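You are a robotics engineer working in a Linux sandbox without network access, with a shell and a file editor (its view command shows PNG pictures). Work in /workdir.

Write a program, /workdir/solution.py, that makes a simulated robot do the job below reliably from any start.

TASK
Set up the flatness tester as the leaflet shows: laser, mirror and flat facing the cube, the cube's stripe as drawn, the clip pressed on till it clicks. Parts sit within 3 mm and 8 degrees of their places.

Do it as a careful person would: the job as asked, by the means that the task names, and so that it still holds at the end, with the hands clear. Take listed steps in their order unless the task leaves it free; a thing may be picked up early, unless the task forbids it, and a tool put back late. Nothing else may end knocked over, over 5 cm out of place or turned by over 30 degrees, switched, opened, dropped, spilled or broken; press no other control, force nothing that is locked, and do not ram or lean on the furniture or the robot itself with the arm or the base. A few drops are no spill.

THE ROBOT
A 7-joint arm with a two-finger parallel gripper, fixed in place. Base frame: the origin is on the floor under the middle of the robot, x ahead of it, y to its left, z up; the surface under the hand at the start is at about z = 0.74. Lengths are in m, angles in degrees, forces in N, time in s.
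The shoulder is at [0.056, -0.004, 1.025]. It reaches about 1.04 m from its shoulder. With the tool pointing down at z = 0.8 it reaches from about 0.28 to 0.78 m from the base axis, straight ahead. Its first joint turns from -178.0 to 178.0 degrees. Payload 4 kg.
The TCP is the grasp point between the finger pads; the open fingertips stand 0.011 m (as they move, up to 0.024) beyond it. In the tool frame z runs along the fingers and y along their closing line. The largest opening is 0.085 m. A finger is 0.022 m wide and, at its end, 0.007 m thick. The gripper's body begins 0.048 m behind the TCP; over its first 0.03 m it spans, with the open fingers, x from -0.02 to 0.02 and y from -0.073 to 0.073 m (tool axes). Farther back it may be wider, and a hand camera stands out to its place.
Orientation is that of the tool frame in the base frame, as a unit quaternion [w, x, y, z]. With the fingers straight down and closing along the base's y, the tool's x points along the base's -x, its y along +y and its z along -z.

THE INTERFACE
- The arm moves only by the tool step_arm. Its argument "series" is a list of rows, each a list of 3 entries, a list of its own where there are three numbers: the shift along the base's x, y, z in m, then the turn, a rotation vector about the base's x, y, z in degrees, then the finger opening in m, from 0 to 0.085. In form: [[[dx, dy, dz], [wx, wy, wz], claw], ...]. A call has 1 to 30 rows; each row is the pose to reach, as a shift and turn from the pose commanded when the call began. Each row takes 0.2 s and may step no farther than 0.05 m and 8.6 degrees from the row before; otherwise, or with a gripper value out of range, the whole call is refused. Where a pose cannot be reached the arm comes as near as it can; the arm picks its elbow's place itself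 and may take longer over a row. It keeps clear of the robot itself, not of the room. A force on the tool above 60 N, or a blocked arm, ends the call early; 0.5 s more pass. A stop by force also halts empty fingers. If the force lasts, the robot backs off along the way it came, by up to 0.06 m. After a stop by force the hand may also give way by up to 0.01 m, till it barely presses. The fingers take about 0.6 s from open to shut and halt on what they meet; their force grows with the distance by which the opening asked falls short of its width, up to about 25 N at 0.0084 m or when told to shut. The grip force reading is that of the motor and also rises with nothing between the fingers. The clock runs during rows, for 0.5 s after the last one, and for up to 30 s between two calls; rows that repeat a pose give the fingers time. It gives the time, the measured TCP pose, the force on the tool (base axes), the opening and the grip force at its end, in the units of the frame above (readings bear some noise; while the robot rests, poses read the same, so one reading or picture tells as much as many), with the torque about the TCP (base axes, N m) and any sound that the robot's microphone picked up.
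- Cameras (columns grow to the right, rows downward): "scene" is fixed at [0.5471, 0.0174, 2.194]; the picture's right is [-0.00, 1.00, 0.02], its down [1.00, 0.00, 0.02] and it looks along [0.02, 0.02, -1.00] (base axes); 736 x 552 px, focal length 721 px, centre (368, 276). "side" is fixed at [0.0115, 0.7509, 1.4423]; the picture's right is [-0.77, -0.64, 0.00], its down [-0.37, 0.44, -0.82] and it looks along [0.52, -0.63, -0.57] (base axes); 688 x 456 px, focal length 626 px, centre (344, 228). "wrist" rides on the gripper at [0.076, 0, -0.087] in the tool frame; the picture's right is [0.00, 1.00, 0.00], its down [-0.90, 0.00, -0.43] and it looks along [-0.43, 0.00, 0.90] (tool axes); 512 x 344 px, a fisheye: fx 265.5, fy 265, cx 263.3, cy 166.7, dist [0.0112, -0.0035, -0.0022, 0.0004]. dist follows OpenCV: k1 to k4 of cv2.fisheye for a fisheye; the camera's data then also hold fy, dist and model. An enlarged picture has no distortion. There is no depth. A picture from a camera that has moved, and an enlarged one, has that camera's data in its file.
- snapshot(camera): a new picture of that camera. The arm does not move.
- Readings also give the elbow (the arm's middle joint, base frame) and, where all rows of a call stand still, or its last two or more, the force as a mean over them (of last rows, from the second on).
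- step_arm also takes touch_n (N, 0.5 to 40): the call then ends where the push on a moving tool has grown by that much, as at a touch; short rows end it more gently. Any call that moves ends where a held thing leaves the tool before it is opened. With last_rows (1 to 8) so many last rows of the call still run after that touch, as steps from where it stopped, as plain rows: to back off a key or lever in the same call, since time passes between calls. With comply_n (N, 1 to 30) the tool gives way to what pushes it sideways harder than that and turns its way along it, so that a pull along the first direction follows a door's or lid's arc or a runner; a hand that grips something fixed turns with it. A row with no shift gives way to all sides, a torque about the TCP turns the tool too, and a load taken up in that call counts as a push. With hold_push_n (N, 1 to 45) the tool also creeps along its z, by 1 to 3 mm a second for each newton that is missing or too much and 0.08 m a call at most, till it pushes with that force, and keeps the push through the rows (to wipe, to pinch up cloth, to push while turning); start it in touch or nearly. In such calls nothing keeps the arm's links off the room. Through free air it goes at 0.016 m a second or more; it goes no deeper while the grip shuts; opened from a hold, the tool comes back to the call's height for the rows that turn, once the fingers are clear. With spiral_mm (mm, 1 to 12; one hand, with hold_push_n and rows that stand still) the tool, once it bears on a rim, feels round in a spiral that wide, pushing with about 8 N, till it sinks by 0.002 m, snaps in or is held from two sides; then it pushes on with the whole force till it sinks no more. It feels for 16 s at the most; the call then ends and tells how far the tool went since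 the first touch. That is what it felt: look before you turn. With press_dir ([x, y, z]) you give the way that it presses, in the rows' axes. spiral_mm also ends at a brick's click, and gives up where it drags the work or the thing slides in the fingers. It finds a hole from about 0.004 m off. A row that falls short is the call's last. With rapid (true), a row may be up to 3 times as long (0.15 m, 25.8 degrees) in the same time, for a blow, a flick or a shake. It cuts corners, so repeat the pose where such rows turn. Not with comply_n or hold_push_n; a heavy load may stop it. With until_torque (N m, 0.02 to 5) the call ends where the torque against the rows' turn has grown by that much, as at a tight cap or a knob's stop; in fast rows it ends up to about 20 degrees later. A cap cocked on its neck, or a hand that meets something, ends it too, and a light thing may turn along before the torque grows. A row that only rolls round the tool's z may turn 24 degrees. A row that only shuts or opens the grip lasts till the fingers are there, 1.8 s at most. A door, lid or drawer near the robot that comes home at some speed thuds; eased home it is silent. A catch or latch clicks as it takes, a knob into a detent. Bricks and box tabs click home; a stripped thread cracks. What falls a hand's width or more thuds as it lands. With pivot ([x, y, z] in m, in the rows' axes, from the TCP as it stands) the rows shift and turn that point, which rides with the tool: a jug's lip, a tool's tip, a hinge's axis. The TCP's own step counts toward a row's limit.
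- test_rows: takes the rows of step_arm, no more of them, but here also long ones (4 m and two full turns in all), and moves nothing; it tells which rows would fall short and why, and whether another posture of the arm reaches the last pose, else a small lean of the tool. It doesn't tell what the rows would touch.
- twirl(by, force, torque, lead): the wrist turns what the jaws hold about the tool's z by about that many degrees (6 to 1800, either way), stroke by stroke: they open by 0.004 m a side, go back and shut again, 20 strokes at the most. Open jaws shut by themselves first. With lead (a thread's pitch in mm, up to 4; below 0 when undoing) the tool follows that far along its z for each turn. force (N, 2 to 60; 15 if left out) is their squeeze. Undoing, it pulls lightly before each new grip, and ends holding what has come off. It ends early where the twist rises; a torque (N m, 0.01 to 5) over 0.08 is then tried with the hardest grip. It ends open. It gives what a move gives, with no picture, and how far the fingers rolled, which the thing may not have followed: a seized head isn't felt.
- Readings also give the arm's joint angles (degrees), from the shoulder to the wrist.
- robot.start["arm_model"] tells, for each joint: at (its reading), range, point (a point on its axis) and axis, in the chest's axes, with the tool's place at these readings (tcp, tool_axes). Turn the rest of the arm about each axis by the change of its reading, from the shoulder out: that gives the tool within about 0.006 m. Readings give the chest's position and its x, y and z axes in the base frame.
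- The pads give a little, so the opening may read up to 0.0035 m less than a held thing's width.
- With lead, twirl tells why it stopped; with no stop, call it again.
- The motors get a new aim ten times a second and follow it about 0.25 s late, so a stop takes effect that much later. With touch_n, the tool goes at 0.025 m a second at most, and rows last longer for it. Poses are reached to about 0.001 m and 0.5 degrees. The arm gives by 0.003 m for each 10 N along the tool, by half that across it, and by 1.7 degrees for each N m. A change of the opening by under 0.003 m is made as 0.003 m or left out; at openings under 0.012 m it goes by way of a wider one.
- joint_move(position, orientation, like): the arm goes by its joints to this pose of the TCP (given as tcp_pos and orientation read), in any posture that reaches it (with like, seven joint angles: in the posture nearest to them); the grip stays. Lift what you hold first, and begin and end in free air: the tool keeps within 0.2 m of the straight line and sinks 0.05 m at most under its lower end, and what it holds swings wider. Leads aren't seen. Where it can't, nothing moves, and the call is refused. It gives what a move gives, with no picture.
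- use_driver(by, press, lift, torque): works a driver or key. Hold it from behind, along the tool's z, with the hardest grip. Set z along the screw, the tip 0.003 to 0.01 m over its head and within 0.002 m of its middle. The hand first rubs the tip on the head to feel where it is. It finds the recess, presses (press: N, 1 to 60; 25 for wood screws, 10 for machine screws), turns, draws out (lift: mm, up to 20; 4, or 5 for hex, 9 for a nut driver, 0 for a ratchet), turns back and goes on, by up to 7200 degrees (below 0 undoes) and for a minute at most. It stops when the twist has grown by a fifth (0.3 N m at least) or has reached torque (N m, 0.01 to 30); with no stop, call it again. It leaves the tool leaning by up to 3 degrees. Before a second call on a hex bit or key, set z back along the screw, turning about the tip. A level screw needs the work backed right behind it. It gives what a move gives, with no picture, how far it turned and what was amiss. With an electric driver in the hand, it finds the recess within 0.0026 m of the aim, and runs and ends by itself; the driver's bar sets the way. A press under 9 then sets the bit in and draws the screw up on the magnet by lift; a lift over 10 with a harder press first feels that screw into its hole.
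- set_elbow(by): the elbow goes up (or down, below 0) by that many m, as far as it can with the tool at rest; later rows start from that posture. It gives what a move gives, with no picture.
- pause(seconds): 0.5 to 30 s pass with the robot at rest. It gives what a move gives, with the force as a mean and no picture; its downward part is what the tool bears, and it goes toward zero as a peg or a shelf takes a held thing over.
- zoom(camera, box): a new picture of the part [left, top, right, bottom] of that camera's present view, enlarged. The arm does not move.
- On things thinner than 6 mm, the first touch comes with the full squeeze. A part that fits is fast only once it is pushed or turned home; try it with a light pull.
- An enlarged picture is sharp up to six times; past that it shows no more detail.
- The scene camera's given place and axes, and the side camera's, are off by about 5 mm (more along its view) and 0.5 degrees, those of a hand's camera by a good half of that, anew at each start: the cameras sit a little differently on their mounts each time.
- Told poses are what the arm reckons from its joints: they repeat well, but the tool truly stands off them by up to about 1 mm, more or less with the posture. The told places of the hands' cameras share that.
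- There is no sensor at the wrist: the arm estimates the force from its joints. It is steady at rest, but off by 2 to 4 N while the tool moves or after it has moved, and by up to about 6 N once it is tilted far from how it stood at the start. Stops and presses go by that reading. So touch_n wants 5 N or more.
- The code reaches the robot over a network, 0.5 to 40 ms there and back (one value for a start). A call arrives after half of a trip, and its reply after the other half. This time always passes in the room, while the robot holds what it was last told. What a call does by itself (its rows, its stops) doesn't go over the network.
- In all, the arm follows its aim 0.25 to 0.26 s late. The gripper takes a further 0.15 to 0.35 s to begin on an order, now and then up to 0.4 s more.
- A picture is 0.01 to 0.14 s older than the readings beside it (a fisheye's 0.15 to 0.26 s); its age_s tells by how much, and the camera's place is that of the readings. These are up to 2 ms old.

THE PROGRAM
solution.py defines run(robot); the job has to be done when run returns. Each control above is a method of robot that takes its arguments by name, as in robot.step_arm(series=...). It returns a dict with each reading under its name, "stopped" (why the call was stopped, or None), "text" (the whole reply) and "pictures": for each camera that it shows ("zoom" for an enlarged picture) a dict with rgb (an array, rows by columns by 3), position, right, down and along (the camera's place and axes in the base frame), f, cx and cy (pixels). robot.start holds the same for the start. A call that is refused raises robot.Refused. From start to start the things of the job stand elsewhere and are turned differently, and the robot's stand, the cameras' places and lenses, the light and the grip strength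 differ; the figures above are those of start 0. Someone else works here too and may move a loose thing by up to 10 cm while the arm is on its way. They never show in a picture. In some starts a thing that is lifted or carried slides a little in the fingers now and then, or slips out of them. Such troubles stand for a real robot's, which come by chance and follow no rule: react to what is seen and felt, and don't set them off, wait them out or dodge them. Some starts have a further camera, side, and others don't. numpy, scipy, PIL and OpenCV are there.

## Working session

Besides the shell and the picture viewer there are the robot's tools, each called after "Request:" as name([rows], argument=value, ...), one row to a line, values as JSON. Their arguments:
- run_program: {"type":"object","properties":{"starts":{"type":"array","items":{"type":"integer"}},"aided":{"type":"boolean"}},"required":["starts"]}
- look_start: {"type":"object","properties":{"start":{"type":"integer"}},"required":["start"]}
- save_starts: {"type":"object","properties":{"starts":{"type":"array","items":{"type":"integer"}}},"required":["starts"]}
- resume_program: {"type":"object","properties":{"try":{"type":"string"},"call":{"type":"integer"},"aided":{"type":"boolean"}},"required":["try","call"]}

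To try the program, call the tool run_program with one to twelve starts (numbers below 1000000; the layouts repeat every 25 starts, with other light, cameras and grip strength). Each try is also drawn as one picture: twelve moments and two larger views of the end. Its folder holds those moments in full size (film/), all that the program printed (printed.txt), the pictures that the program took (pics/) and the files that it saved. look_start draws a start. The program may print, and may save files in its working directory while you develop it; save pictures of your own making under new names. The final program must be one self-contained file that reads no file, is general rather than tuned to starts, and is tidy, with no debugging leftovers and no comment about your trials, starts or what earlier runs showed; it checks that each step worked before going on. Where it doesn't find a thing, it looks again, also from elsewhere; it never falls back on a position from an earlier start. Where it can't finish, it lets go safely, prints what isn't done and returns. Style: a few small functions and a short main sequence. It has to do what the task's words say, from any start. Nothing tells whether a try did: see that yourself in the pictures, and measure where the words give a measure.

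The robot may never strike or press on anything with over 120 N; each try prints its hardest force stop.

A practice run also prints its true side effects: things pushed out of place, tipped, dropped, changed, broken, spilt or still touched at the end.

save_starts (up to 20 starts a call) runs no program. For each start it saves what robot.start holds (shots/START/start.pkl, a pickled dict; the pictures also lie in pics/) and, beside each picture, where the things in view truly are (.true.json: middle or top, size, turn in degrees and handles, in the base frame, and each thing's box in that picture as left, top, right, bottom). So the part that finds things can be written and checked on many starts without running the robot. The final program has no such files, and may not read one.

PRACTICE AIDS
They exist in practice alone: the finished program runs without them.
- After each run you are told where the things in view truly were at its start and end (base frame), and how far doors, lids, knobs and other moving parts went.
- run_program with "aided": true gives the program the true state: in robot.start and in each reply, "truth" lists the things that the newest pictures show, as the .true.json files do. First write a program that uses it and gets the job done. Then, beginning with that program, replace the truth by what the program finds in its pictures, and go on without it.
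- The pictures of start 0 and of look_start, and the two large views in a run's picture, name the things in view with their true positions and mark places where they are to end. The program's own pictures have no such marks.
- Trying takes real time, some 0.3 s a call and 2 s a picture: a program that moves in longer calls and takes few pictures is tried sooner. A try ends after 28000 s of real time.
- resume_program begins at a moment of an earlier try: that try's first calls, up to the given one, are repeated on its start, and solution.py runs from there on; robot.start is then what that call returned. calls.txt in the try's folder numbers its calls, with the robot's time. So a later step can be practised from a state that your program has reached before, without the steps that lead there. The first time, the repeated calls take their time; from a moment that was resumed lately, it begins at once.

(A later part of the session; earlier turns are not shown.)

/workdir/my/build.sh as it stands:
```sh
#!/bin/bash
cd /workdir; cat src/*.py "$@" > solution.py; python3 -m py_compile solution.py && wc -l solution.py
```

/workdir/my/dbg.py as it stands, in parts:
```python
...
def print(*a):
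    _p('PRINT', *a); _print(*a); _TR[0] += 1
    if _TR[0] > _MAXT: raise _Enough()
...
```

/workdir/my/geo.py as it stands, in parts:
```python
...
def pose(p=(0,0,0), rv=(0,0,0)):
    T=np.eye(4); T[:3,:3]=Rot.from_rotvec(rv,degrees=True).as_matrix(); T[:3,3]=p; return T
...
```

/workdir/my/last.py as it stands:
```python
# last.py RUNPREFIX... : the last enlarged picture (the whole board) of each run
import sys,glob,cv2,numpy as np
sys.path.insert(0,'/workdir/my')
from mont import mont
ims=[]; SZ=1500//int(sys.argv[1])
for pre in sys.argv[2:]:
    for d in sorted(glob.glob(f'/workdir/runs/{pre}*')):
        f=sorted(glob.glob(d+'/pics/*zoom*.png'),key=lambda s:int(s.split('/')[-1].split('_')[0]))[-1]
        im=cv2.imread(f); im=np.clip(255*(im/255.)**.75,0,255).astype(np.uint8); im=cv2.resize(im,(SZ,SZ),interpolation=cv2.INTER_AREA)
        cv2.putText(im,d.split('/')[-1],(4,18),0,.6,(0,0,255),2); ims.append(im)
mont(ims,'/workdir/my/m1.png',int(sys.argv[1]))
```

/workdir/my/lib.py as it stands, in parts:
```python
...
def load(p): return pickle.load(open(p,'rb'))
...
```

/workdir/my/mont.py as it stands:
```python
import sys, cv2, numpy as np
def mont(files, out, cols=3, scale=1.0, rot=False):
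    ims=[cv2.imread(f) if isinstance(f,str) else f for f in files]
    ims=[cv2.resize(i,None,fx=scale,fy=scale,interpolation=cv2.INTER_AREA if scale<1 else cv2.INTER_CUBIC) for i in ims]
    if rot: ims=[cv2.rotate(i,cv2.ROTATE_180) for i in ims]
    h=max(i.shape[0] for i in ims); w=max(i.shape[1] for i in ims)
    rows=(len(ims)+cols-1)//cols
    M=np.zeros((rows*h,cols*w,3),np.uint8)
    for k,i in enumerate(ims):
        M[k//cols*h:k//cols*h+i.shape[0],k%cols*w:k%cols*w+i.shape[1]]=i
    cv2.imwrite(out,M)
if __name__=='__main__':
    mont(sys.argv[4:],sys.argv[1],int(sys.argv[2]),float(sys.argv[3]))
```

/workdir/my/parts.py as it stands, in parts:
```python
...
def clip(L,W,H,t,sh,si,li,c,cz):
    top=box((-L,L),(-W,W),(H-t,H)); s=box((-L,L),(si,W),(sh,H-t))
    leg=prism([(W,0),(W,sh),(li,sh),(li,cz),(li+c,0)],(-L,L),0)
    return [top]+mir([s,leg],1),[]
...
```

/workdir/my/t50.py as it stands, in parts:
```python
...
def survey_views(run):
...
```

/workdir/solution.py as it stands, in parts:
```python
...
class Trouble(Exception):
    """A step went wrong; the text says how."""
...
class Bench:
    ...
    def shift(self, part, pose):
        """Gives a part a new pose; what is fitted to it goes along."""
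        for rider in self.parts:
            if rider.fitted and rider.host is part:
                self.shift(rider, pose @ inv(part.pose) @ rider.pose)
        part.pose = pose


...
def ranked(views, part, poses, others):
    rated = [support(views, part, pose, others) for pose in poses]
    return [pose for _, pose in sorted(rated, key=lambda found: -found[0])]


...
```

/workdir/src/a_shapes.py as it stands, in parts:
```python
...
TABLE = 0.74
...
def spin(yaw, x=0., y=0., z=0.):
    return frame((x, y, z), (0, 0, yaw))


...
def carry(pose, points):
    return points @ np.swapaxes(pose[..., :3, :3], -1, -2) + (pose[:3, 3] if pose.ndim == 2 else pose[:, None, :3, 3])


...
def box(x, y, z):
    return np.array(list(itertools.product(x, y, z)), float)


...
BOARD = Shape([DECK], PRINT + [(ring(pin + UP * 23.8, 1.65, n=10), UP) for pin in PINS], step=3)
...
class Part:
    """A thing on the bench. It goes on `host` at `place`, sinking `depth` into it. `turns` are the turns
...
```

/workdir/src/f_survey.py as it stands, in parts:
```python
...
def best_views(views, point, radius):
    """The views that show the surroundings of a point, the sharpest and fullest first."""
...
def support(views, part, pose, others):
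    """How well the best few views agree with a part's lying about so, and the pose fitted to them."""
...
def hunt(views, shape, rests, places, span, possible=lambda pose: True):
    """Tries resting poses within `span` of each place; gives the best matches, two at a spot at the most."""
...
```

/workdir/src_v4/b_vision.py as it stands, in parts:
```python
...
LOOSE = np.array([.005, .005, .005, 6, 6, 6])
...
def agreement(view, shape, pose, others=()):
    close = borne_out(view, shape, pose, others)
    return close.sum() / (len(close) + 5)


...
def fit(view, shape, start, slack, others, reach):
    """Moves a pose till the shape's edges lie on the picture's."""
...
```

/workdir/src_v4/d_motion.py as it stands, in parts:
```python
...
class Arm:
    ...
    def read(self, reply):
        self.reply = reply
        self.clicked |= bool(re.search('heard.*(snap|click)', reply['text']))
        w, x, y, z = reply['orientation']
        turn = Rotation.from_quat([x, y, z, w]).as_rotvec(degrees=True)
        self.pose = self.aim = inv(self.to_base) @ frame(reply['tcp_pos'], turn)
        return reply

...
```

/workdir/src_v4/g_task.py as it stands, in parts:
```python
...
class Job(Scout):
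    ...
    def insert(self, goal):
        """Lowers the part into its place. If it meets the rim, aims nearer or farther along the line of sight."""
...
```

```bash
cd /workdir; ls shots | tr '\n' ' '; ls shots/8 shots/8/* | head -20; ls runs | sed 's/_.*//' | uniq -c | tr '\n' ' '; python3 - <<'E'
import json,glob
f=glob.glob('/workdir/shots/8/**/*scene*.true.json',recursive=True)[0]
print(f, json.dumps(json.load(open(f)))[:500])
E
```

```text
0 1 10 11 12 122 13 14 147 15 16 17 18 19 2 20 21 22 23 24 3 4 47 5 6 7 72 8 9 97 shots/8/start.pkl

shots/8:
pics
start.pkl

shots/8/pics:
000_scene.json
000_scene.png
000_scene.true.json
000_side.json
000_side.png
000_side.true.json
000_wrist.json
000_wrist.png
000_wrist.true.json
      1 002       1 003       1 004       1 005       1 006       1 007       1 008       1 009       1 010      11 011      12 012       6 013       2 014       2 015       1 016       1 017       8 018       4 019       8 020       1 021       1 022       8 023       2 024       5 025       8 026       3 028       4 029       1 030       1 031       1 032       6 033      12 034       6 035       6 036 /workdir/shots/8/pics/000_scene.true.json {"time_s": 0.0, "things": [{"name": "breadboard", "centre": [0.638, 0.08, 0.752], "size": [0.28, 0.19, 0.024], "yaw": -94.0, "tilt": 0, "foot_top_z": [0.74, 0.764], "box": [371, 166, 551, 369]}, {"name": "slotted holder", "centre": [0.482, -0.148, 0.757], "size": [0.048, 0.022, 0.034], "yaw": 12.0, "tilt": 0, "foot_top_z": [0.74, 0.774], "box": [413, 427, 450, 460]}, {"name": "gold flat", "centre": [0.551, -0.171, 0.768], "size": [0.036, 0.008, 0.046], "yaw": -79.0, "tilt": 0, "foot_top_z": [0.7
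```

```bash
cd /workdir; cat > my/t51.py <<'E'
__name__='x'
exec(open('/workdir/my/t50.py').read())
import os
runs=[r for r in sorted(glob.glob('/workdir/runs/0*')) if int(r.split('/')[-1][:3])>=14 and len(glob.glob(r+'/pics/*_wrist.png'))>=19]
runs=runs[int(sys.argv[1])::2]
res={}
for r in runs:
    st=int(r.split('start')[-1])
    try: views,tb=survey_views(r)
    except Exception as e: print(r,'skip',e); continue
    th=[t for t in json.load(open(f'/workdir/shots/{st%25}/pics/000_scene.true.json'))['things'] if t['name']=='breadboard'][0]
    true=inv(tb)@spin(th['yaw'],*th['centre'][:2],TABLE)
    places = box((.45, .7), (-.25, 0, .25), [TABLE])
    found = hunt(views, BOARD, [spin(yaw) for yaw in range(0, 360, 5)], places, .14)[:6]
    err=lambda p: norm(carry(p,BOARD.corners)-carry(true,BOARD.corners),axis=1).max()*1000
    sup=[support(views,Part('b',BOARD),p,()) for p in found]
    # each view fitted on its own, loosely
    loose=[]
    for p in found:
        best=best_views(views,carry(p,BOARD.middle),BOARD.radius)[:3]
        fits=[fit(v,BOARD,p,2*LOOSE,(),.014) for v in best]
        ag=[agreement(v,BOARD,q) for v,q in zip(best,fits)]
        loose.append((np.mean(ag) if ag else 0,max(ag,default=0),fits[int(np.argmax(ag))] if ag else p))
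    a=max(sup,key=lambda s:s[0]); b=max(loose,key=lambda s:s[1])
    wrong_a=max([s[0] for s in sup if err(s[1])>60],default=0); wrong_b=max([s[1] for s in loose if err(s[2])>60],default=0)
    print(r.split('/')[-1],'hunt0 %.0f | support %.2f (wrong %.2f) err %.0f | loose %.2f (wrong %.2f) err %.0f'%(err(found[0]),a[0],wrong_a,err(a[1]),b[1],wrong_b,err(b[2])),flush=True)
E
(OMP_NUM_THREADS=1 timeout 560 python3 my/t51.py 0 > /tmp/a.txt 2>&1 &  OMP_NUM_THREADS=1 timeout 560 python3 my/t51.py 1 > /tmp/b.txt 2>&1; wait); sort /tmp/a.txt /tmp/b.txt | cut -c1-120
```

```text
/workdir/runs/017_start3 skip [Errno 2] No such file or directory: '/workdir/runs/017_start3/pics/000_scene.json'
014_start0 hunt0 12 | support 0.73 (wrong 0.16) err 6 | loose 0.87 (wrong 0.20) err 6
014_start3 hunt0 377 | support 0.36 (wrong 0.30) err 27 | loose 0.50 (wrong 0.45) err 28
015_start0 hunt0 12 | support 0.74 (wrong 0.15) err 6 | loose 0.88 (wrong 0.32) err 7
015_start3 hunt0 377 | support 0.33 (wrong 0.28) err 32 | loose 0.48 (wrong 0.48) err 348
018_start1 hunt0 14 | support 0.47 (wrong 0.23) err 7 | loose 0.83 (wrong 0.40) err 11
018_start10 hunt0 15 | support 0.58 (wrong 0.27) err 4 | loose 0.73 (wrong 0.36) err 4
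018_start11 hunt0 11 | support 0.57 (wrong 0.28) err 8 | loose 0.83 (wrong 0.40) err 7
018_start2 hunt0 20 | support 0.65 (wrong 0.29) err 3 | loose 0.86 (wrong 0.42) err 8
018_start29 hunt0 6 | support 0.76 (wrong 0.19) err 4 | loose 0.87 (wrong 0.30) err 7
018_start7 hunt0 17 | support 0.69 (wrong 0.38) err 5 | loose 0.86 (wrong 0.55) err 5
018_start8 hunt0 7 | support 0.71 (wrong 0.22) err 2 | loose 0.85 (wrong 0.39) err 4
018_start9 hunt0 14 | support 0.60 (wrong 0.46) err 5 | loose 0.79 (wrong 0.54) err 6
019_start1 hunt0 13 | support 0.48 (wrong 0.22) err 6 | loose 0.82 (wrong 0.39) err 11
019_start10 hunt0 14 | support 0.58 (wrong 0.34) err 4 | loose 0.75 (wrong 0.47) err 5
019_start11 hunt0 8 | support 0.58 (wrong 0.24) err 7 | loose 0.82 (wrong 0.35) err 7
019_start3 hunt0 373 | support 0.33 (wrong 0.33) err 349 | loose 0.45 (wrong 0.45) err 349
020_start25 hunt0 10 | support 0.73 (wrong 0.16) err 7 | loose 0.86 (wrong 0.28) err 8
020_start27 hunt0 15 | support 0.71 (wrong 0.29) err 6 | loose 0.84 (wrong 0.40) err 7
020_start28 hunt0 12 | support 0.56 (wrong 0.34) err 5 | loose 0.74 (wrong 0.47) err 8
020_start30 hunt0 10 | support 0.58 (wrong 0.27) err 3 | loose 0.79 (wrong 0.44) err 7
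020_start31 hunt0 12 | support 0.59 (wrong 0.33) err 4 | loose 0.82 (wrong 0.37) err 7
020_start32 hunt0 500 | support 0.65 (wrong 0.22) err 3 | loose 0.86 (wrong 0.40) err 6
020_start33 hunt0 9 | support 0.56 (wrong 0.29) err 4 | loose 0.75 (wrong 0.44) err 4
020_start36 hunt0 14 | support 0.65 (wrong 0.24) err 5 | loose 0.84 (wrong 0.30) err 6
023_start26 hunt0 4 | support 0.69 (wrong 0.19) err 2 | loose 0.83 (wrong 0.28) err 2
023_start27 hunt0 15 | support 0.71 (wrong 0.31) err 6 | loose 0.86 (wrong 0.39) err 8
023_start28 hunt0 16 | support 0.59 (wrong 0.31) err 5 | loose 0.74 (wrong 0.42) err 8
023_start29 hunt0 10 | support 0.77 (wrong 0.21) err 5 | loose 0.87 (wrong 0.31) err 6
023_start34 hunt0 18 | support 0.71 (wrong 0.22) err 3 | loose 0.87 (wrong 0.30) err 4
023_start35 hunt0 26 | support 0.55 (wrong 0.17) err 8 | loose 0.82 (wrong 0.29) err 8
023_start55 hunt0 16 | support 0.65 (wrong 0.25) err 6 | loose 0.78 (wrong 0.36) err 7
023_start57 hunt0 18 | support 0.66 (wrong 0.50) err 7 | loose 0.86 (wrong 0.67) err 8
024_start53 hunt0 23 | support 0.39 (wrong 0.36) err 23 | loose 0.57 (wrong 0.44) err 23
024_start61 hunt0 8 | support 0.59 (wrong 0.26) err 4 | loose 0.74 (wrong 0.34) err 4
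025_start12 hunt0 20 | support 0.61 (wrong 0.31) err 4 | loose 0.79 (wrong 0.50) err 5
025_start13 hunt0 4 | support 0.70 (wrong 0.19) err 3 | loose 0.82 (wrong 0.25) err 4
025_start14 hunt0 26 | support 0.72 (wrong 0.52) err 3 | loose 0.85 (wrong 0.66) err 6
025_start15 hunt0 7 | support 0.70 (wrong 0.28) err 2 | loose 0.81 (wrong 0.33) err 2
025_start16 hunt0 10 | support 0.78 (wrong 0.24) err 2 | loose 0.87 (wrong 0.33) err 3
026_start17 hunt0 10 | support 0.73 (wrong 0.27) err 4 | loose 0.88 (wrong 0.38) err 5
026_start18 hunt0 17 | support 0.62 (wrong 0.31) err 3 | loose 0.71 (wrong 0.44) err 4
026_start19 hunt0 359 | support 0.22 (wrong 0.22) err 358 | loose 0.37 (wrong 0.37) err 354
026_start20 hunt0 34 | support 0.27 (wrong 0.27) err 489 | loose 0.32 (wrong 0.32) err 492
026_start21 hunt0 24 | support 0.32 (wrong 0.25) err 17 | loose 0.38 (wrong 0.33) err 25
026_start22 hunt0 23 | support 0.34 (wrong 0.15) err 24 | loose 0.49 (wrong 0.25) err 26
026_start23 hunt0 18 | support 0.69 (wrong 0.18) err 3 | loose 0.86 (wrong 0.34) err 4
026_start24 hunt0 13 | support 0.67 (wrong 0.32) err 8 | loose 0.78 (wrong 0.41) err 9
028_start147 hunt0 13 | support 0.66 (wrong 0.35) err 5 | loose 0.75 (wrong 0.44) err 6
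028_start39 hunt0 20 | support 0.50 (wrong 0.27) err 3 | loose 0.81 (wrong 0.41) err 8
028_start47 hunt0 11 | support 0.72 (wrong 0.30) err 2 | loose 0.83 (wrong 0.38) err 4
029_start147 hunt0 11 | support 0.66 (wrong 0.12) err 5 | loose 0.75 (wrong 0.39) err 6
029_start39 hunt0 22 | support 0.51 (wrong 0.19) err 4 | loose 0.82 (wrong 0.28) err 11
029_start47 hunt0 11 | support 0.70 (wrong 0.26) err 1 | loose 0.82 (wrong 0.30) err 2
029_start72 hunt0 11 | support 0.68 (wrong 0.16) err 3 | loose 0.84 (wrong 0.22) err 4
033_start64 hunt0 19 | support 0.71 (wrong 0.30) err 2 | loose 0.86 (wrong 0.41) err 3
033_start67 hunt0 4 | support 0.64 (wrong 0.29) err 3 | loose 0.84 (wrong 0.35) err 5
033_start69 hunt0 16 | support 0.68 (wrong 0.20) err 3 | loose 0.81 (wrong 0.35) err 4
033_start72 hunt0 11 | support 0.69 (wrong 0.17) err 3 | loose 0.84 (wrong 0.25) err 4
033_start73 hunt0 26 | support 0.49 (wrong 0.27) err 10 | loose 0.84 (wrong 0.38) err 10
033_start97 hunt0 21 | support 0.48 (wrong 0.27) err 4 | loose 0.76 (wrong 0.41) err 7
034_start75 hunt0 11 | support 0.71 (wrong 0.10) err 4 | loose 0.86 (wrong 0.23) err 5
034_start76 hunt0 15 | support 0.67 (wrong 0.18) err 5 | loose 0.79 (wrong 0.26) err 5
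034_start77 hunt0 17 | support 0.69 (wrong 0.37) err 4 | loose 0.82 (wrong 0.48) err 4
034_start78 hunt0 11 | support 0.66 (wrong 0.20) err 4 | loose 0.76 (wrong 0.40) err 9
034_start79 hunt0 10 | support 0.74 (wrong 0.23) err 4 | loose 0.81 (wrong 0.38) err 6
034_start81 hunt0 9 | support 0.64 (wrong 0.32) err 4 | loose 0.82 (wrong 0.43) err 3
034_start83 hunt0 9 | support 0.64 (wrong 0.34) err 3 | loose 0.84 (wrong 0.48) err 8
034_start84 hunt0 11 | support 0.64 (wrong 0.31) err 7 | loose 0.81 (wrong 0.41) err 7
034_start85 hunt0 14 | support 0.66 (wrong 0.29) err 2 | loose 0.83 (wrong 0.48) err 5
034_start87 hunt0 7 | support 0.71 (wrong 0.19) err 3 | loose 0.84 (wrong 0.26) err 4
034_start88 hunt0 15 | support 0.64 (wrong 0.16) err 6 | loose 0.87 (wrong 0.31) err 10
034_start90 hunt0 11 | support 0.63 (wrong 0.32) err 8 | loose 0.82 (wrong 0.41) err 8
035_start153 hunt0 15 | support 0.68 (wrong 0.33) err 7 | loose 0.84 (wrong 0.48) err 9
035_start164 hunt0 24 | support 0.36 (wrong 0.32) err 18 | loose 0.43 (wrong 0.43) err 360
035_start172 hunt0 11 | support 0.67 (wrong 0.11) err 4 | loose 0.75 (wrong 0.21) err 5
035_start180 hunt0 19 | support 0.64 (wrong 0.19) err 6 | loose 0.78 (wrong 0.35) err 6
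035_start205 hunt0 13 | support 0.53 (wrong 0.20) err 3 | loose 0.78 (wrong 0.33) err 8
035_start236 hunt0 8 | support 0.68 (wrong 0.27) err 9 | loose 0.81 (wrong 0.41) err 8
036_start301 hunt0 10 | support 0.44 (wrong 0.36) err 8 | loose 0.85 (wrong 0.53) err 16
036_start417 hunt0 6 | support 0.71 (wrong 0.23) err 3 | loose 0.83 (wrong 0.38) err 4
036_start524 hunt0 28 | support 0.66 (wrong 0.27) err 4 | loose 0.82 (wrong 0.29) err 6
036_start640 hunt0 16 | support 0.73 (wrong 0.53) err 7 | loose 0.87 (wrong 0.66) err 6
036_start758 hunt0 26 | support 0.32 (wrong 0.32) err 435 | loose 0.42 (wrong 0.42) err 442
036_start869 hunt0 8 | support 0.70 (wrong 0.20) err 4 | loose 0.83 (wrong 0.33) err 4
```

```bash
cd /workdir; cat > my/t52.py <<'E'
__name__='x'
exec(open('/workdir/my/t50.py').read())
runs=[r for r in sorted(glob.glob('/workdir/runs/0*')) if int(r.split('/')[-1][:3])>=14 and len(glob.glob(r+'/pics/*_wrist.png'))>=19 and '017_' not in r]
runs=runs[int(sys.argv[1])::2]
for r in runs:
    st=int(r.split('start')[-1])
    views,tb=survey_views(r)
    th=[t for t in json.load(open(f'/workdir/shots/{st%25}/pics/000_scene.true.json'))['things'] if t['name']=='breadboard'][0]
    true=inv(tb)@spin(th['yaw'],*th['centre'][:2],TABLE)
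    places = box((.45, .7), (-.25, 0, .25), [TABLE])
    for span in (.14,.05):
        found = hunt(views, BOARD, [spin(yaw) for yaw in range(0, 360, 5)], places, span)[:6]
        places = [pose[:3, 3] for pose in found]
    err=lambda p: norm(carry(p,BOARD.corners)-carry(true,BOARD.corners),axis=1).max()*1000
    sup=[support(views,Part('b',BOARD),p,()) for p in found]
    a=max(sup,key=lambda s:s[0])
    wrong_a=max([s[0] for s in sup if err(s[1])>60],default=0)
    print(r.split('/')[-1],err(found[0]).round(),round(a[0],2),round(wrong_a,2),err(a[1]).round(),flush=True)
E
(OMP_NUM_THREADS=1 timeout 560 python3 my/t52.py 0 > /tmp/a.txt 2>&1 &  OMP_NUM_THREADS=1 timeout 560 python3 my/t52.py 1 > /tmp/b.txt 2>&1; wait); cat /tmp/a.txt /tmp/b.txt | wc -l; echo "run hunt0_err support wrong final_err (worst by margin / by error)"; cat /tmp/a.txt /tmp/b.txt | awk '{print $3-$4, $0}' | sort -g | head -8; cat /tmp/a.txt /tmp/b.txt | sort -k5 -g | tail -4;  cat /tmp/a.txt /tmp/b.txt | sort -k2 -g | tail -4
```

```text
84
run hunt0_err support wrong final_err (worst by margin / by error)
0.18 036_start301 8.0 0.45 0.27 8.0
0.19 033_start73 16.0 0.41 0.22 9.0
0.2 019_start1 10.0 0.49 0.29 10.0
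0.22 033_start97 11.0 0.5 0.28 6.0
0.24 018_start1 6.0 0.42 0.18 4.0
0.26 020_start33 2.0 0.56 0.3 2.0
0.26 034_start83 5.0 0.64 0.38 3.0
0.27 023_start35 7.0 0.57 0.3 6.0
033_start73 16.0 0.41 0.22 9.0
035_start236 12.0 0.68 0.31 9.0
019_start1 10.0 0.49 0.29 10.0
019_start3 16.0 0.56 0.24 11.0
035_start180 15.0 0.64 0.36 6.0
015_start3 16.0 0.57 0.24 9.0
019_start3 16.0 0.56 0.24 11.0
033_start73 16.0 0.41 0.22 9.0
```

```bash
cd /workdir; cp -r src src_v5; python3 - <<'E'
p='src/g_task.py'
s=open(p).read()
old="""        found = hunt(views, BOARD, [spin(yaw) for yaw in range(0, 360, 5)], places, .14)
        self.bench.shift(board, ranked(views, board, found[:6], ())[0])
"""
new="""        for span in (.14, .05):
            found = hunt(views, BOARD, [spin(yaw) for yaw in range(0, 360, 5)], places, span)[:6]
            places = [pose[:3, 3] for pose in found]
        if not found:
            raise Trouble('the board was not found')
        self.bench.shift(board, ranked(views, board, found, ())[0])
"""
assert old in s
open(p,'w').write(s.replace(old,new))
E
my/build.sh; awk 'length>120' solution.py; grep -n -E 'open\(|pickle|imwrite|truth|debug|dbg|start [0-9]|trial' solution.py; python3 -m pyflakes solution.py 2>&1 | head -5
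```

```text
1639 solution.py
python3.13: No module named pyflakes
```

Request:
run_program(starts=[1020,2021,3002,4009,5013,6016])

```text
start 1020: the program ran to its end; ended at 839 s after 400 calls; force stops 0; side effects: none; picture: runs/037_start1020/film.png
truly, at the start (base frame, m): breadboard middle [0.632, 0.039, 0.752], turned -82.0 degrees; slotted holder middle [0.433, -0.169, 0.757], turned 158.0 degrees; gold flat middle [0.548, -0.165, 0.768], turned -90.0 degrees; slotted holder middle [0.568, -0.25, 0.757], turned 71.0 degrees; blue lens middle [0.586, -0.165, 0.768], turned -90.0 degrees; slotted holder middle [0.443, -0.273, 0.757], turned 42.0 degrees; white screen middle [0.624, -0.165, 0.768], turned -90.0 degrees; slotted holder middle [0.729, -0.207, 0.757], turned 174.0 degrees; green mirror middle [0.662, -0.165, 0.768], turned -90.0 degrees; cube seat middle [0.455, -0.091, 0.753], turned -37.0 degrees; splitter cube middle [0.663, 0.247, 0.752], turned -116.0 degrees; laser cradle middle [0.604, 0.315, 0.756], turned -155.0 degrees; laser middle [0.419, 0.005, 0.752], turned 169.0 degrees; laser clip middle [0.427, 0.066, 0.749], turned -162.0 degrees; slotted block middle [0.605, -0.165, 0.749], turned -90.0 degrees; leaflet middle [0.863, 0.039, 0.873], turned -90.0 degrees
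truly, at the end (base frame, m): breadboard middle [0.632, 0.039, 0.752], turned -82.0 degrees; slotted holder middle [0.706, 0.019, 0.773], turned 99.0 degrees; gold flat middle [0.706, 0.018, 0.789], turned -81.0 degrees; slotted holder middle [0.647, -0.068, 0.773], turned -171.0 degrees; blue lens middle [0.627, 0.071, 0.789], turned 8.0 degrees; slotted holder middle [0.567, -0.001, 0.773], turned 98.0 degrees; white screen middle [0.568, -0.001, 0.789], turned -82.0 degrees; slotted holder middle [0.627, 0.071, 0.773], turned 8.0 degrees; green mirror middle [0.647, -0.069, 0.789], turned -171.0 degrees; cube seat middle [0.636, 0.009, 0.769], turned -82.0 degrees; splitter cube middle [0.636, 0.01, 0.788], turned -82.0 degrees; laser cradle middle [0.618, 0.136, 0.772], turned 97.0 degrees; laser middle [0.619, 0.133, 0.788], turned -83.0 degrees; laser clip middle [0.618, 0.136, 0.79], turned -83.0 degrees; slotted block middle [0.605, -0.165, 0.749], turned -90.0 degrees; leaflet middle [0.863, 0.039, 0.873], turned -90.0 degrees
The flatness tester is set up.

start 2021: the program ran to its end; ended at 961 s after 468 calls; force stops 0; side effects: none; picture: runs/037_start2021/film.png
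truly, at the start (base frame, m): breadboard middle [0.594, 0.117, 0.752], turned 93.0 degrees; slotted holder middle [0.379, -0.057, 0.757], turned -14.0 degrees; gold flat middle [0.568, -0.089, 0.768], turned -103.0 degrees; slotted holder middle [0.508, -0.197, 0.757], turned -10.0 degrees; blue lens middle [0.605, -0.097, 0.768], turned -103.0 degrees; slotted holder middle [0.74, -0.264, 0.757], turned 151.0 degrees; white screen middle [0.642, -0.106, 0.768], turned -103.0 degrees; slotted holder middle [0.736, -0.192, 0.757], turned 146.0 degrees; green mirror middle [0.679, -0.115, 0.768], turned -103.0 degrees; cube seat middle [0.444, -0.044, 0.753], turned 15.0 degrees; splitter cube middle [0.719, 0.303, 0.752], turned 48.0 degrees; laser cradle middle [0.53, 0.435, 0.756], turned 124.0 degrees; laser middle [0.692, 0.391, 0.752], turned 41.0 degrees; laser clip middle [0.405, 0.185, 0.749], turned 174.0 degrees; slotted block middle [0.624, -0.102, 0.749], turned -103.0 degrees; disk rest middle [0.505, -0.305, 0.752], turned 90.0 degrees
truly, at the end (base frame, m): breadboard middle [0.547, 0.172, 0.752], turned 87.0 degrees; slotted holder middle [0.552, 0.28, 0.773], turned -3.0 degrees; gold flat middle [0.479, 0.206, 0.789], turned 87.0 degrees; slotted holder middle [0.478, 0.205, 0.773], turned -93.0 degrees; blue lens middle [0.546, 0.14, 0.789], turned 177.0 degrees; slotted holder middle [0.618, 0.198, 0.773], turned 87.0 degrees; white screen middle [0.619, 0.198, 0.789], turned -93.0 degrees; slotted holder middle [0.546, 0.139, 0.773], turned -3.0 degrees; green mirror middle [0.552, 0.281, 0.789], turned -3.0 degrees; cube seat middle [0.548, 0.202, 0.769], turned -92.0 degrees; splitter cube middle [0.548, 0.202, 0.788], turned -92.0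 degrees; laser cradle middle [0.542, 0.074, 0.772], turned 87.0 degrees; laser middle [0.543, 0.077, 0.788], turned 87.0 degrees; laser clip middle [0.542, 0.074, 0.79], turned -93.0 degrees; slotted block middle [0.624, -0.102, 0.749], turned -103.0 degrees; leaflet middle [0.869, 0.085, 0.873], turned -90.0 degrees
Looking again: the board is not where it was
The flatness tester is set up.

start 3002: the program ran to its end; ended at 790 s after 383 calls; force stops 0; side effects: none; picture: runs/037_start3002/film.png
truly, at the start (base frame, m): breadboard middle [0.735, 0.033, 0.752], turned -90.0 degrees; slotted holder middle [0.658, -0.234, 0.757], turned 100.0 degrees; gold flat middle [0.669, -0.149, 0.768], turned -96.0 degrees; slotted holder middle [0.548, -0.043, 0.757], turned -82.0 degrees; blue lens middle [0.706, -0.153, 0.768], turned -96.0 degrees; slotted holder middle [0.614, -0.155, 0.757], turned 66.0 degrees; white screen middle [0.744, -0.157, 0.768], turned -96.0 degrees; slotted holder middle [0.772, -0.285, 0.757], turned 93.0 degrees; green mirror middle [0.782, -0.161, 0.768], turned -96.0 degrees; cube seat middle [0.476, 0.161, 0.753], turned -74.0 degrees; splitter cube middle [0.661, 0.211, 0.752], turned 82.0 degrees; laser cradle middle [0.757, 0.343, 0.756], turned 161.0 degrees; laser middle [0.564, 0.334, 0.752], turned 121.0 degrees; laser clip middle [0.538, 0.028, 0.749], turned 120.0 degrees; yellow plug middle [0.345, 0.413, 0.747], turned 0.0 degrees; black plug middle [0.392, 0.413, 0.747], turned 0.0 degrees
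truly, at the end (base frame, m): breadboard middle [0.735, 0.033, 0.752], turned -90.0 degrees; slotted holder middle [0.806, 0.002, 0.773], turned 91.0 degrees; gold flat middle [0.805, 0.002, 0.789], turned -89.0 degrees; slotted holder middle [0.666, 0.002, 0.773], turned -90.0 degrees; blue lens middle [0.736, 0.065, 0.789], turned 180.0 degrees; slotted holder middle [0.736, 0.065, 0.773], turned 180.0 degrees; white screen middle [0.666, 0.002, 0.789], turned -90.0 degrees; slotted holder middle [0.735, -0.076, 0.773], turned 0.0 degrees; green mirror middle [0.736, -0.076, 0.789], turned -180.0 degrees; cube seat middle [0.735, 0.002, 0.769], turned -90.0 degrees; splitter cube middle [0.736, 0.002, 0.788], turned 90.0 degrees; laser cradle middle [0.736, 0.13, 0.772], turned 91.0 degrees; laser middle [0.736, 0.127, 0.788], turned -88.0 degrees; laser clip middle [0.736, 0.13, 0.79], turned -89.0 degrees; slotted block middle [0.725, -0.155, 0.749], turned -96.0 degrees
The flatness tester is set up.

start 4009: the program ran to its end; ended at 780 s after 369 calls; force stops 0; side effects: none; picture: runs/037_start4009/film.png
truly, at the start (base frame, m): breadboard middle [0.618, 0.092, 0.752], turned -99.0 degrees; slotted holder middle [0.414, 0.086, 0.757], turned 83.0 degrees; gold flat middle [0.559, -0.124, 0.768], turned -79.0 degrees; slotted holder middle [0.83, -0.221, 0.757], turned -75.0 degrees; blue lens middle [0.596, -0.117, 0.768], turned -79.0 degrees; slotted holder middle [0.341, -0.068, 0.757], turned 157.0 degrees; white screen middle [0.633, -0.11, 0.768], turned -79.0 degrees; slotted holder middle [0.796, -0.121, 0.757], turned 136.0 degrees; green mirror middle [0.671, -0.103, 0.768], turned -79.0 degrees; cube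 seat middle [0.507, 0.354, 0.753], turned -83.0 degrees; splitter cube middle [0.686, 0.368, 0.752], turned -112.0 degrees; laser cradle middle [0.441, 0.165, 0.756], turned 93.0 degrees; laser middle [0.615, 0.334, 0.752], turned -13.0 degrees; laser clip middle [0.337, 0.294, 0.749], turned 58.0 degrees; slotted block middle [0.615, -0.113, 0.749], turned -79.0 degrees; disk rest middle [0.505, -0.305, 0.752], turned 90.0 degrees
truly, at the end (base frame, m): breadboard middle [0.618, 0.092, 0.752], turned -99.0 degrees; slotted holder middle [0.544, 0.073, 0.773], turned 81.0 degrees; gold flat middle [0.684, 0.052, 0.789], turned -99.0 degrees; slotted holder middle [0.602, -0.015, 0.773], turned -9.0 degrees; blue lens middle [0.622, 0.125, 0.789], turned -8.0 degrees; slotted holder middle [0.623, 0.125, 0.773], turned -8.0 degrees; white screen middle [0.544, 0.073, 0.789], turned -99.0 degrees; slotted holder middle [0.683, 0.052, 0.773], turned 81.0 degrees; green mirror middle [0.602, -0.015, 0.789], turned 171.0 degrees; cube seat middle [0.613, 0.063, 0.769], turned -98.0 degrees; splitter cube middle [0.614, 0.063, 0.788], turned -98.0 degrees; laser cradle middle [0.633, 0.189, 0.772], turned 80.0 degrees; laser middle [0.633, 0.186, 0.788], turned -100.0 degrees; laser clip middle [0.633, 0.189, 0.79], turned -100.0 degrees; slotted block middle [0.615, -0.113, 0.749], turned -79.0 degrees; leaflet middle [0.855, 0.149, 0.873], turned -91.0 degrees
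The flatness tester is set up.

start 5013: the program ran to its end; ended at 772 s after 365 calls; force stops 0; side effects: none; picture: runs/037_start5013/film.png
truly, at the start (base frame, m): breadboard middle [0.458, -0.002, 0.752], turned 103.0 degrees; slotted holder middle [0.427, -0.209, 0.757], turned -105.0 degrees; gold flat middle [0.622, -0.186, 0.768], turned -89.0 degrees; slotted holder middle [0.799, -0.26, 0.757], turned -69.0 degrees; blue lens middle [0.66, -0.185, 0.768], turned -89.0 degrees; slotted holder middle [0.81, -0.337, 0.757], turned 148.0 degrees; white screen middle [0.698, -0.185, 0.768], turned -89.0 degrees; slotted holder middle [0.706, -0.297, 0.757], turned -13.0 degrees; green mirror middle [0.736, -0.184, 0.768], turned -89.0 degrees; cube seat middle [0.641, 0.054, 0.753], turned 173.0 degrees; splitter cube middle [0.571, 0.201, 0.752], turned 71.0 degrees; laser cradle middle [0.386, 0.221, 0.756], turned 25.0 degrees; laser middle [0.695, 0.251, 0.752], turned -166.0 degrees; laser clip middle [0.7, 0.09, 0.749], turned 91.0 degrees; blue plug middle [0.433, 0.363, 0.747], turned 0.0 degrees; green plug middle [0.386, 0.363, 0.747], turned 0.0 degrees
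truly, at the end (base frame, m): breadboard middle [0.458, -0.002, 0.752], turned 103.0 degrees; slotted holder middle [0.434, 0.104, 0.773], turned 14.0 degrees; gold flat middle [0.383, 0.012, 0.789], turned 104.0 degrees; slotted holder middle [0.466, -0.034, 0.773], turned -166.0 degrees; blue lens middle [0.466, -0.034, 0.789], turned 14.0 degrees; slotted holder middle [0.52, 0.044, 0.773], turned -77.0 degrees; white screen middle [0.52, 0.044, 0.789], turned -77.0 degrees; slotted holder middle [0.383, 0.012, 0.773], turned -76.0 degrees; green mirror middle [0.434, 0.104, 0.789], turned 14.0 degrees; cube seat middle [0.451, 0.027, 0.769], turned 103.0 degrees; splitter cube middle [0.452, 0.027, 0.788], turned 104.0 degrees; laser cradle middle [0.481, -0.097, 0.772], turned -77.0 degrees; laser middle [0.481, -0.094, 0.788], turned 103.0 degrees; laser clip middle [0.481, -0.097, 0.79], turned -77.0 degrees; slotted block middle [0.679, -0.185, 0.749], turned -89.0 degrees; leaflet middle [0.868, -0.002, 0.873], turned -90.0 degrees
Looking again: the screen is not where it was
The flatness tester is set up.

start 6016: the program ran to its end; ended at 842 s after 383 calls; force stops 0; side effects: none; picture: runs/037_start6016/film.png
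truly, at the start (base frame, m): breadboard middle [0.474, -0.088, 0.752], turned 171.0 degrees; slotted holder middle [0.41, -0.338, 0.757], turned 123.0 degrees; gold flat middle [0.585, -0.306, 0.768], turned -62.0 degrees; slotted holder middle [0.421, -0.274, 0.757], turned 164.0 degrees; blue lens middle [0.619, -0.289, 0.768], turned -62.0 degrees; slotted holder middle [0.691, 0.026, 0.757], turned -174.0 degrees; white screen middle [0.653, -0.271, 0.768], turned -62.0 degrees; slotted holder middle [0.84, -0.344, 0.757], turned 60.0 degrees; green mirror middle [0.686, -0.253, 0.768], turned -62.0 degrees; cube seat middle [0.763, 0.094, 0.753], turned -81.0 degrees; splitter cube middle [0.75, 0.219, 0.752], turned -176.0 degrees; laser cradle middle [0.694, 0.279, 0.756], turned 27.0 degrees; laser middle [0.759, 0.011, 0.752], turned 103.0 degrees; laser clip middle [0.592, 0.251, 0.749], turned -26.0 degrees; slotted block middle [0.636, -0.28, 0.749], turned -62.0 degrees; disk rest middle [0.555, -0.455, 0.752], turned 90.0 degrees
truly, at the end (base frame, m): breadboard middle [0.474, -0.088, 0.752], turned 171.0 degrees; slotted holder middle [0.455, -0.014, 0.773], turned 171.0 degrees; gold flat middle [0.433, -0.153, 0.789], turned 171.0 degrees; slotted holder middle [0.433, -0.153, 0.773], turned 171.0 degrees; blue lens middle [0.506, -0.093, 0.789], turned -99.0 degrees; slotted holder middle [0.506, -0.094, 0.773], turned 81.0 degrees; white screen middle [0.455, -0.014, 0.789], turned -9.0 degrees; slotted holder middle [0.367, -0.071, 0.773], turned -99.0 degrees; green mirror middle [0.367, -0.071, 0.789], turned 81.0 degrees; cube seat middle [0.445, -0.084, 0.769], turned -9.0 degrees; splitter cube middle [0.445, -0.084, 0.788],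 turned 171.0 degrees; laser cradle middle [0.571, -0.103, 0.772], turned 171.0 degrees; laser middle [0.568, -0.102, 0.788], turned 171.0 degrees; laser clip middle [0.571, -0.103, 0.79], turned 171.0 degrees; slotted block middle [0.636, -0.28, 0.749], turned -62.0 degrees; leaflet middle [0.91, -0.074, 0.873], turned -92.0 degrees
The flatness tester is set up.
```

```bash
cd /workdir; cat > my/chk2.py <<'E'
# short form: TAG then x y z yaw for: board, holder, flat, holder, lens, holder, screen, holder, mirror, seat, cube, cradle, laser, clip
import sys
names='breadboard,slotted holder,gold flat,slotted holder,blue lens,slotted holder,white screen,slotted holder,green mirror,cube seat,splitter cube,laser cradle,laser,laser clip'.split(',')
for line in sys.stdin:
    if not line.strip(): continue
    tag,rest=line.split(':'); rows=[r.split() for r in rest.split(';')]
    assert len(rows)==14
    print(tag+': '+'; '.join('%s middle [%s, %s, %s], turned %s degrees'%(n,*[int(v)/1000 for v in r[:3]],float(r[3])) for n,r in zip(names,rows)))
E
python3 my/chk2.py <<E | python3 my/chk.py
1020: 632 39 752 -82; 706 19 773 99; 706 18 789 -81; 647 -68 773 -171; 627 71 789 8; 567 -1 773 98; 568 -1 789 -82; 627 71 773 8; 647 -69 789 -171; 636 9 769 -82; 636 10 788 -82; 618 136 772 97; 619 133 788 -83; 618 136 790 -83
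2021: 547 172 752 87; 552 280 773 -3; 479 206 789 87; 478 205 773 -93; 546 140 789 177; 618 198 773 87; 619 198 789 -93; 546 139 773 -3; 552 281 789 -3; 548 202 769 -92; 548 202 788 -92; 542 74 772 87; 543 77 788 87; 542 74 790 -93
3002: 735 33 752 -90; 806 2 773 91; 805 2 789 -89; 666 2 773 -90; 736 65 789 180; 736 65 773 180; 666 2 789 -90; 735 -76 773 0; 736 -76 789 -180; 735 2 769 -90; 736 2 788 90; 736 130 772 91; 736 127 788 -88; 736 130 790 -89
4009: 618 92 752 -99; 544 73 773 81; 684 52 789 -99; 602 -15 773 -9; 622 125 789 -8; 623 125 773 -8; 544 73 789 -99; 683 52 773 81; 602 -15 789 171; 613 63 769 -98; 614 63 788 -98; 633 189 772 80; 633 186 788 -100; 633 189 790 -100
5013: 458 -2 752 103; 434 104 773 14; 383 12 789 104; 466 -34 773 -166; 466 -34 789 14; 520 44 773 -77; 520 44 789 -77; 383 12 773 -76; 434 104 789 14; 451 27 769 103; 452 27 788 104; 481 -97 772 -77; 481 -94 788 103; 481 -97 790 -77
6016: 474 -88 752 171; 455 -14 773 171; 433 -153 789 171; 433 -153 773 171; 506 -93 789 -99; 506 -94 773 81; 455 -14 789 -9; 367 -71 773 -99; 367 -71 789 81; 445 -84 769 -9; 445 -84 788 171; 571 -103 772 171; 568 -102 788 171; 571 -103 790 171
E
python3 my/last.py 3 037
```

```text
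1020 13 parts; worst mm white screen 1.3 ; worst deg ('slotted holder', 1.0)
2021 13 parts; worst mm green mirror 1.3 ; worst deg ('cube seat', 1.0)
3002 13 parts; worst mm slotted holder 1.4 ; worst deg ('laser', 2.0)
4009 13 parts; worst mm gold flat 1.7 ; worst deg ('blue lens', 1.0)
5013 13 parts; worst mm laser 1.7 ; worst deg ('slotted holder', 1.0)
6016 13 parts; worst mm slotted holder 1.0 ; worst deg ('slotted holder', 0.0)
```

View /workdir/my/m1.png

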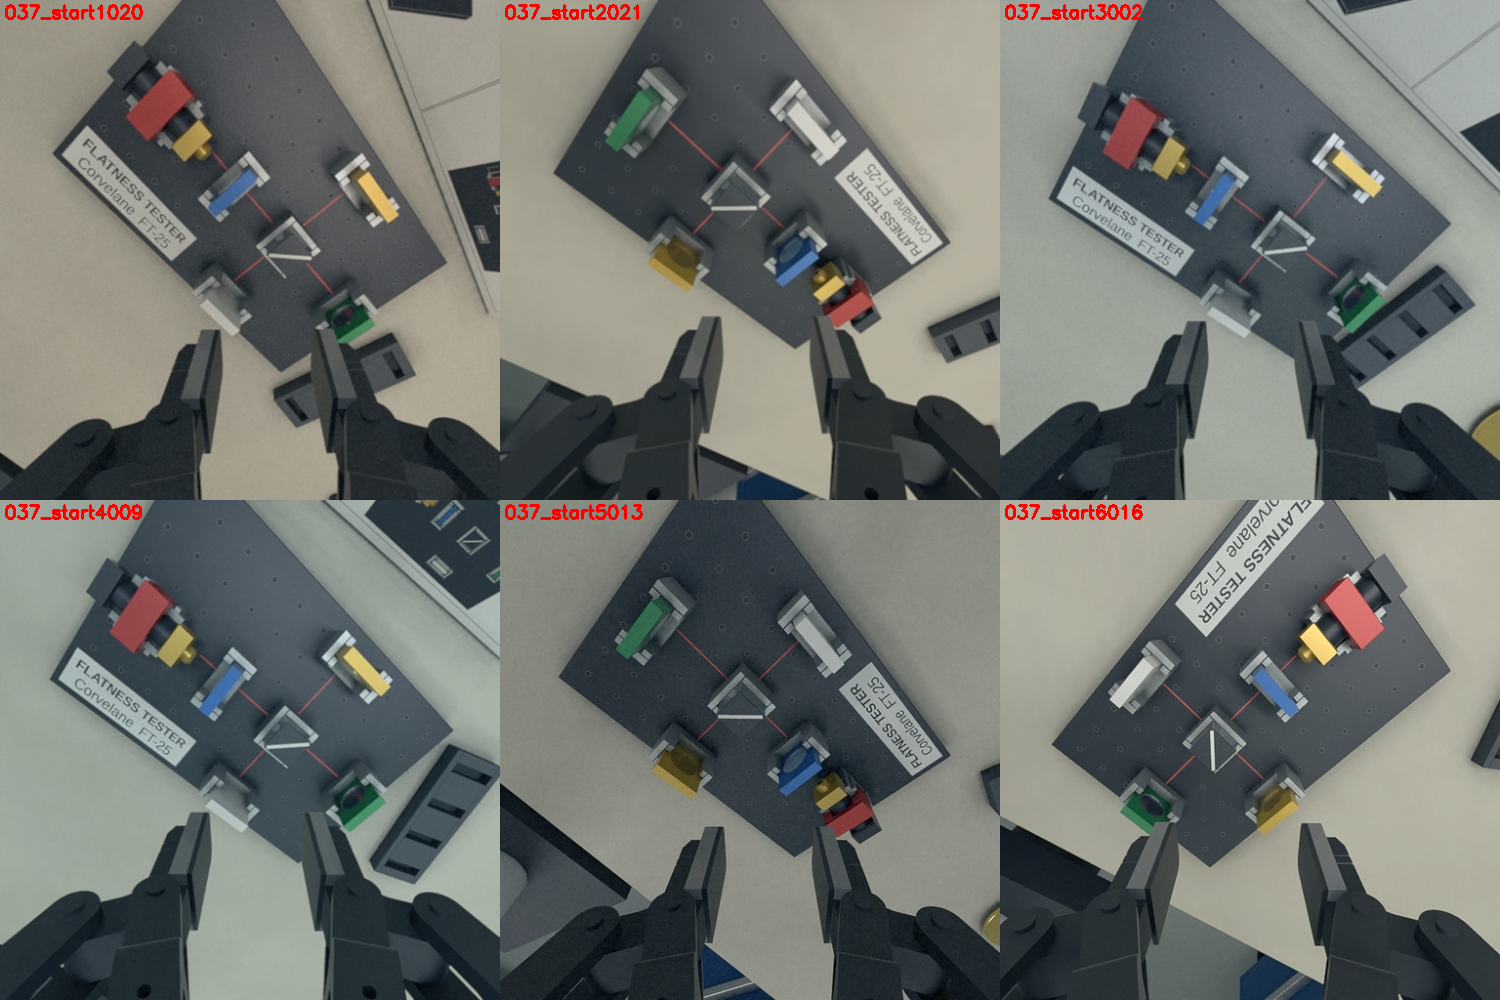

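View /workdir/runs/037_start2021/film.png

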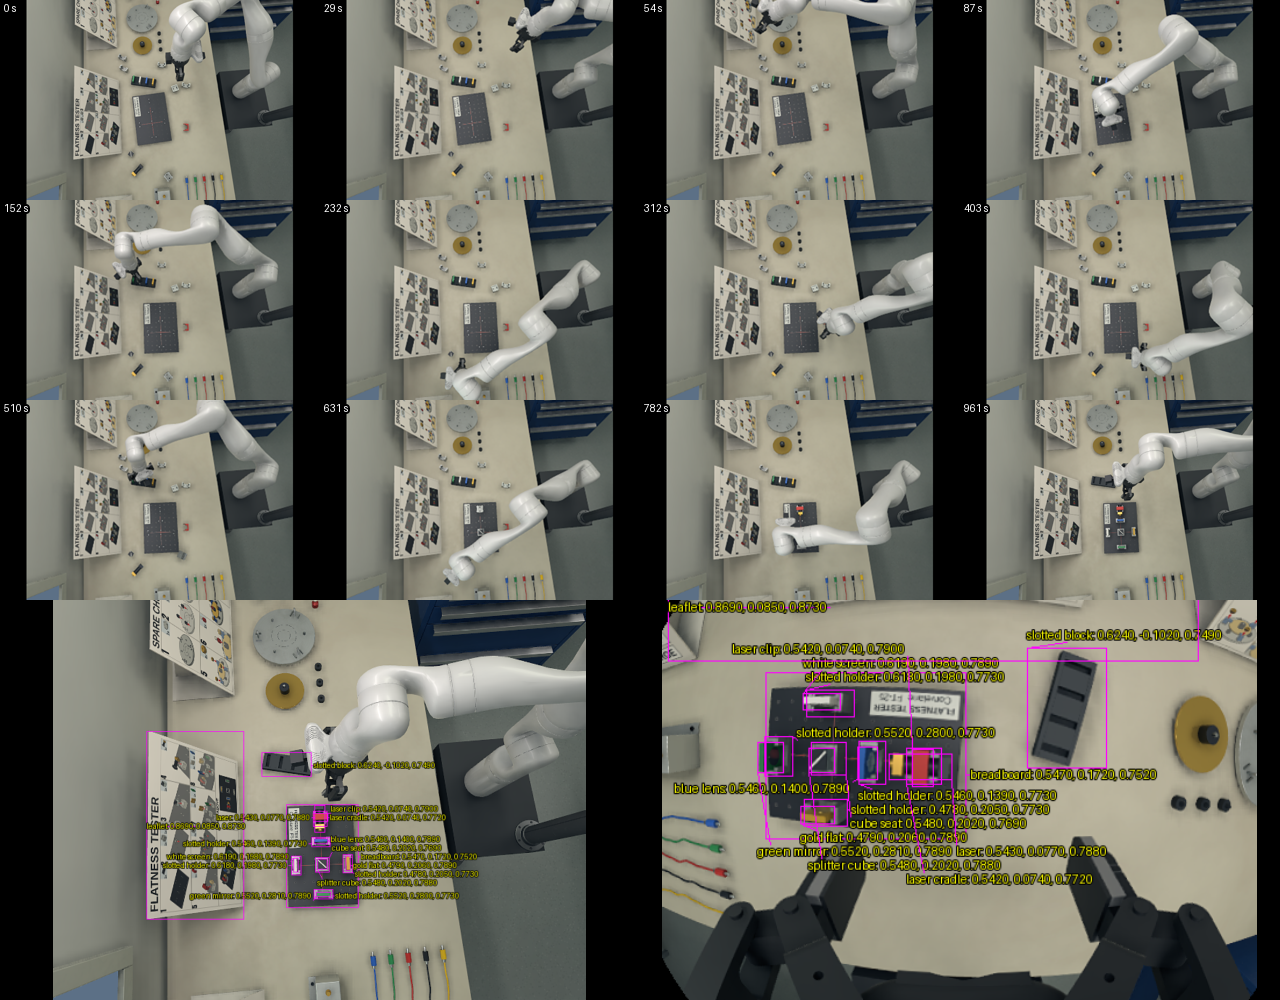

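```bash
cd /workdir; awk '$2>385 && $2<450' runs/037_start2021/calls.txt | grep -E 'zoom|snap' | head -12 | tr '\n' ';'; awk '$2>80 && $2<150' runs/037_start2021/calls.txt | grep -E 'zoom|snap' | tr '\n' ';'; ls runs/037_start2021/film; python3 - <<'E'
import sys,glob,cv2,numpy as np
sys.path.insert(0,'/workdir/my')
from mont import mont
calls={int(l.split()[0]):float(l.split()[1]) for l in open('/workdir/runs/037_start2021/calls.txt')}
fs=sorted(glob.glob('/workdir/runs/037_start2021/pics/*zoom*.png'),key=lambda s:int(s.split('/')[-1].split('_')[0]))
num=lambda f:int(f.split('/')[-1].split('_')[0])
early=[f for f in fs if calls.get(num(f),0)<150][:8]
late=[f for f in fs if 395<calls.get(num(f),0)<470][:7]
ims=[]
for f in early+late:
    im=cv2.imread(f); im=np.clip(255*(im/255.)**.75,0,255).astype(np.uint8); im=cv2.resize(im,(300,300),interpolation=cv2.INTER_AREA)
    cv2.putText(im,'%d  %ds'%(num(f),calls[num(f)]),(4,18),0,.6,(0,0,255),2); ims.append(im)
mont(ims,'/workdir/my/m1.png',5)
E
```

```text
122 392.5 s zoom;127 398.0 s zoom;133 409.4 s zoom;135 413.2 s zoom;137 416.4 s snapshot;139 418.5 s snapshot;141 420.7 s snapshot;143 422.7 s snapshot;145 424.9 s snapshot;147 427.1 s snapshot;149 429.4 s snapshot;151 431.3 s snapshot;49 83.0 s zoom;51 87.0 s zoom;53 89.3 s zoom;56 126.6 s zoom;58 130.3 s zoom;60 134.2 s zoom;62 138.0 s zoom;64 141.6 s zoom;66 148.1 s zoom;00_0s.png
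01_29s.png
02_54s.png
03_87s.png
04_152s.png
05_232s.png
06_312s.png
07_403s.png
08_510s.png
09_631s.png
10_782s.png
11_961s.pngTraceback (most recent call last):
  File "<stdin>", line 12, in <module>
KeyError: 476
```

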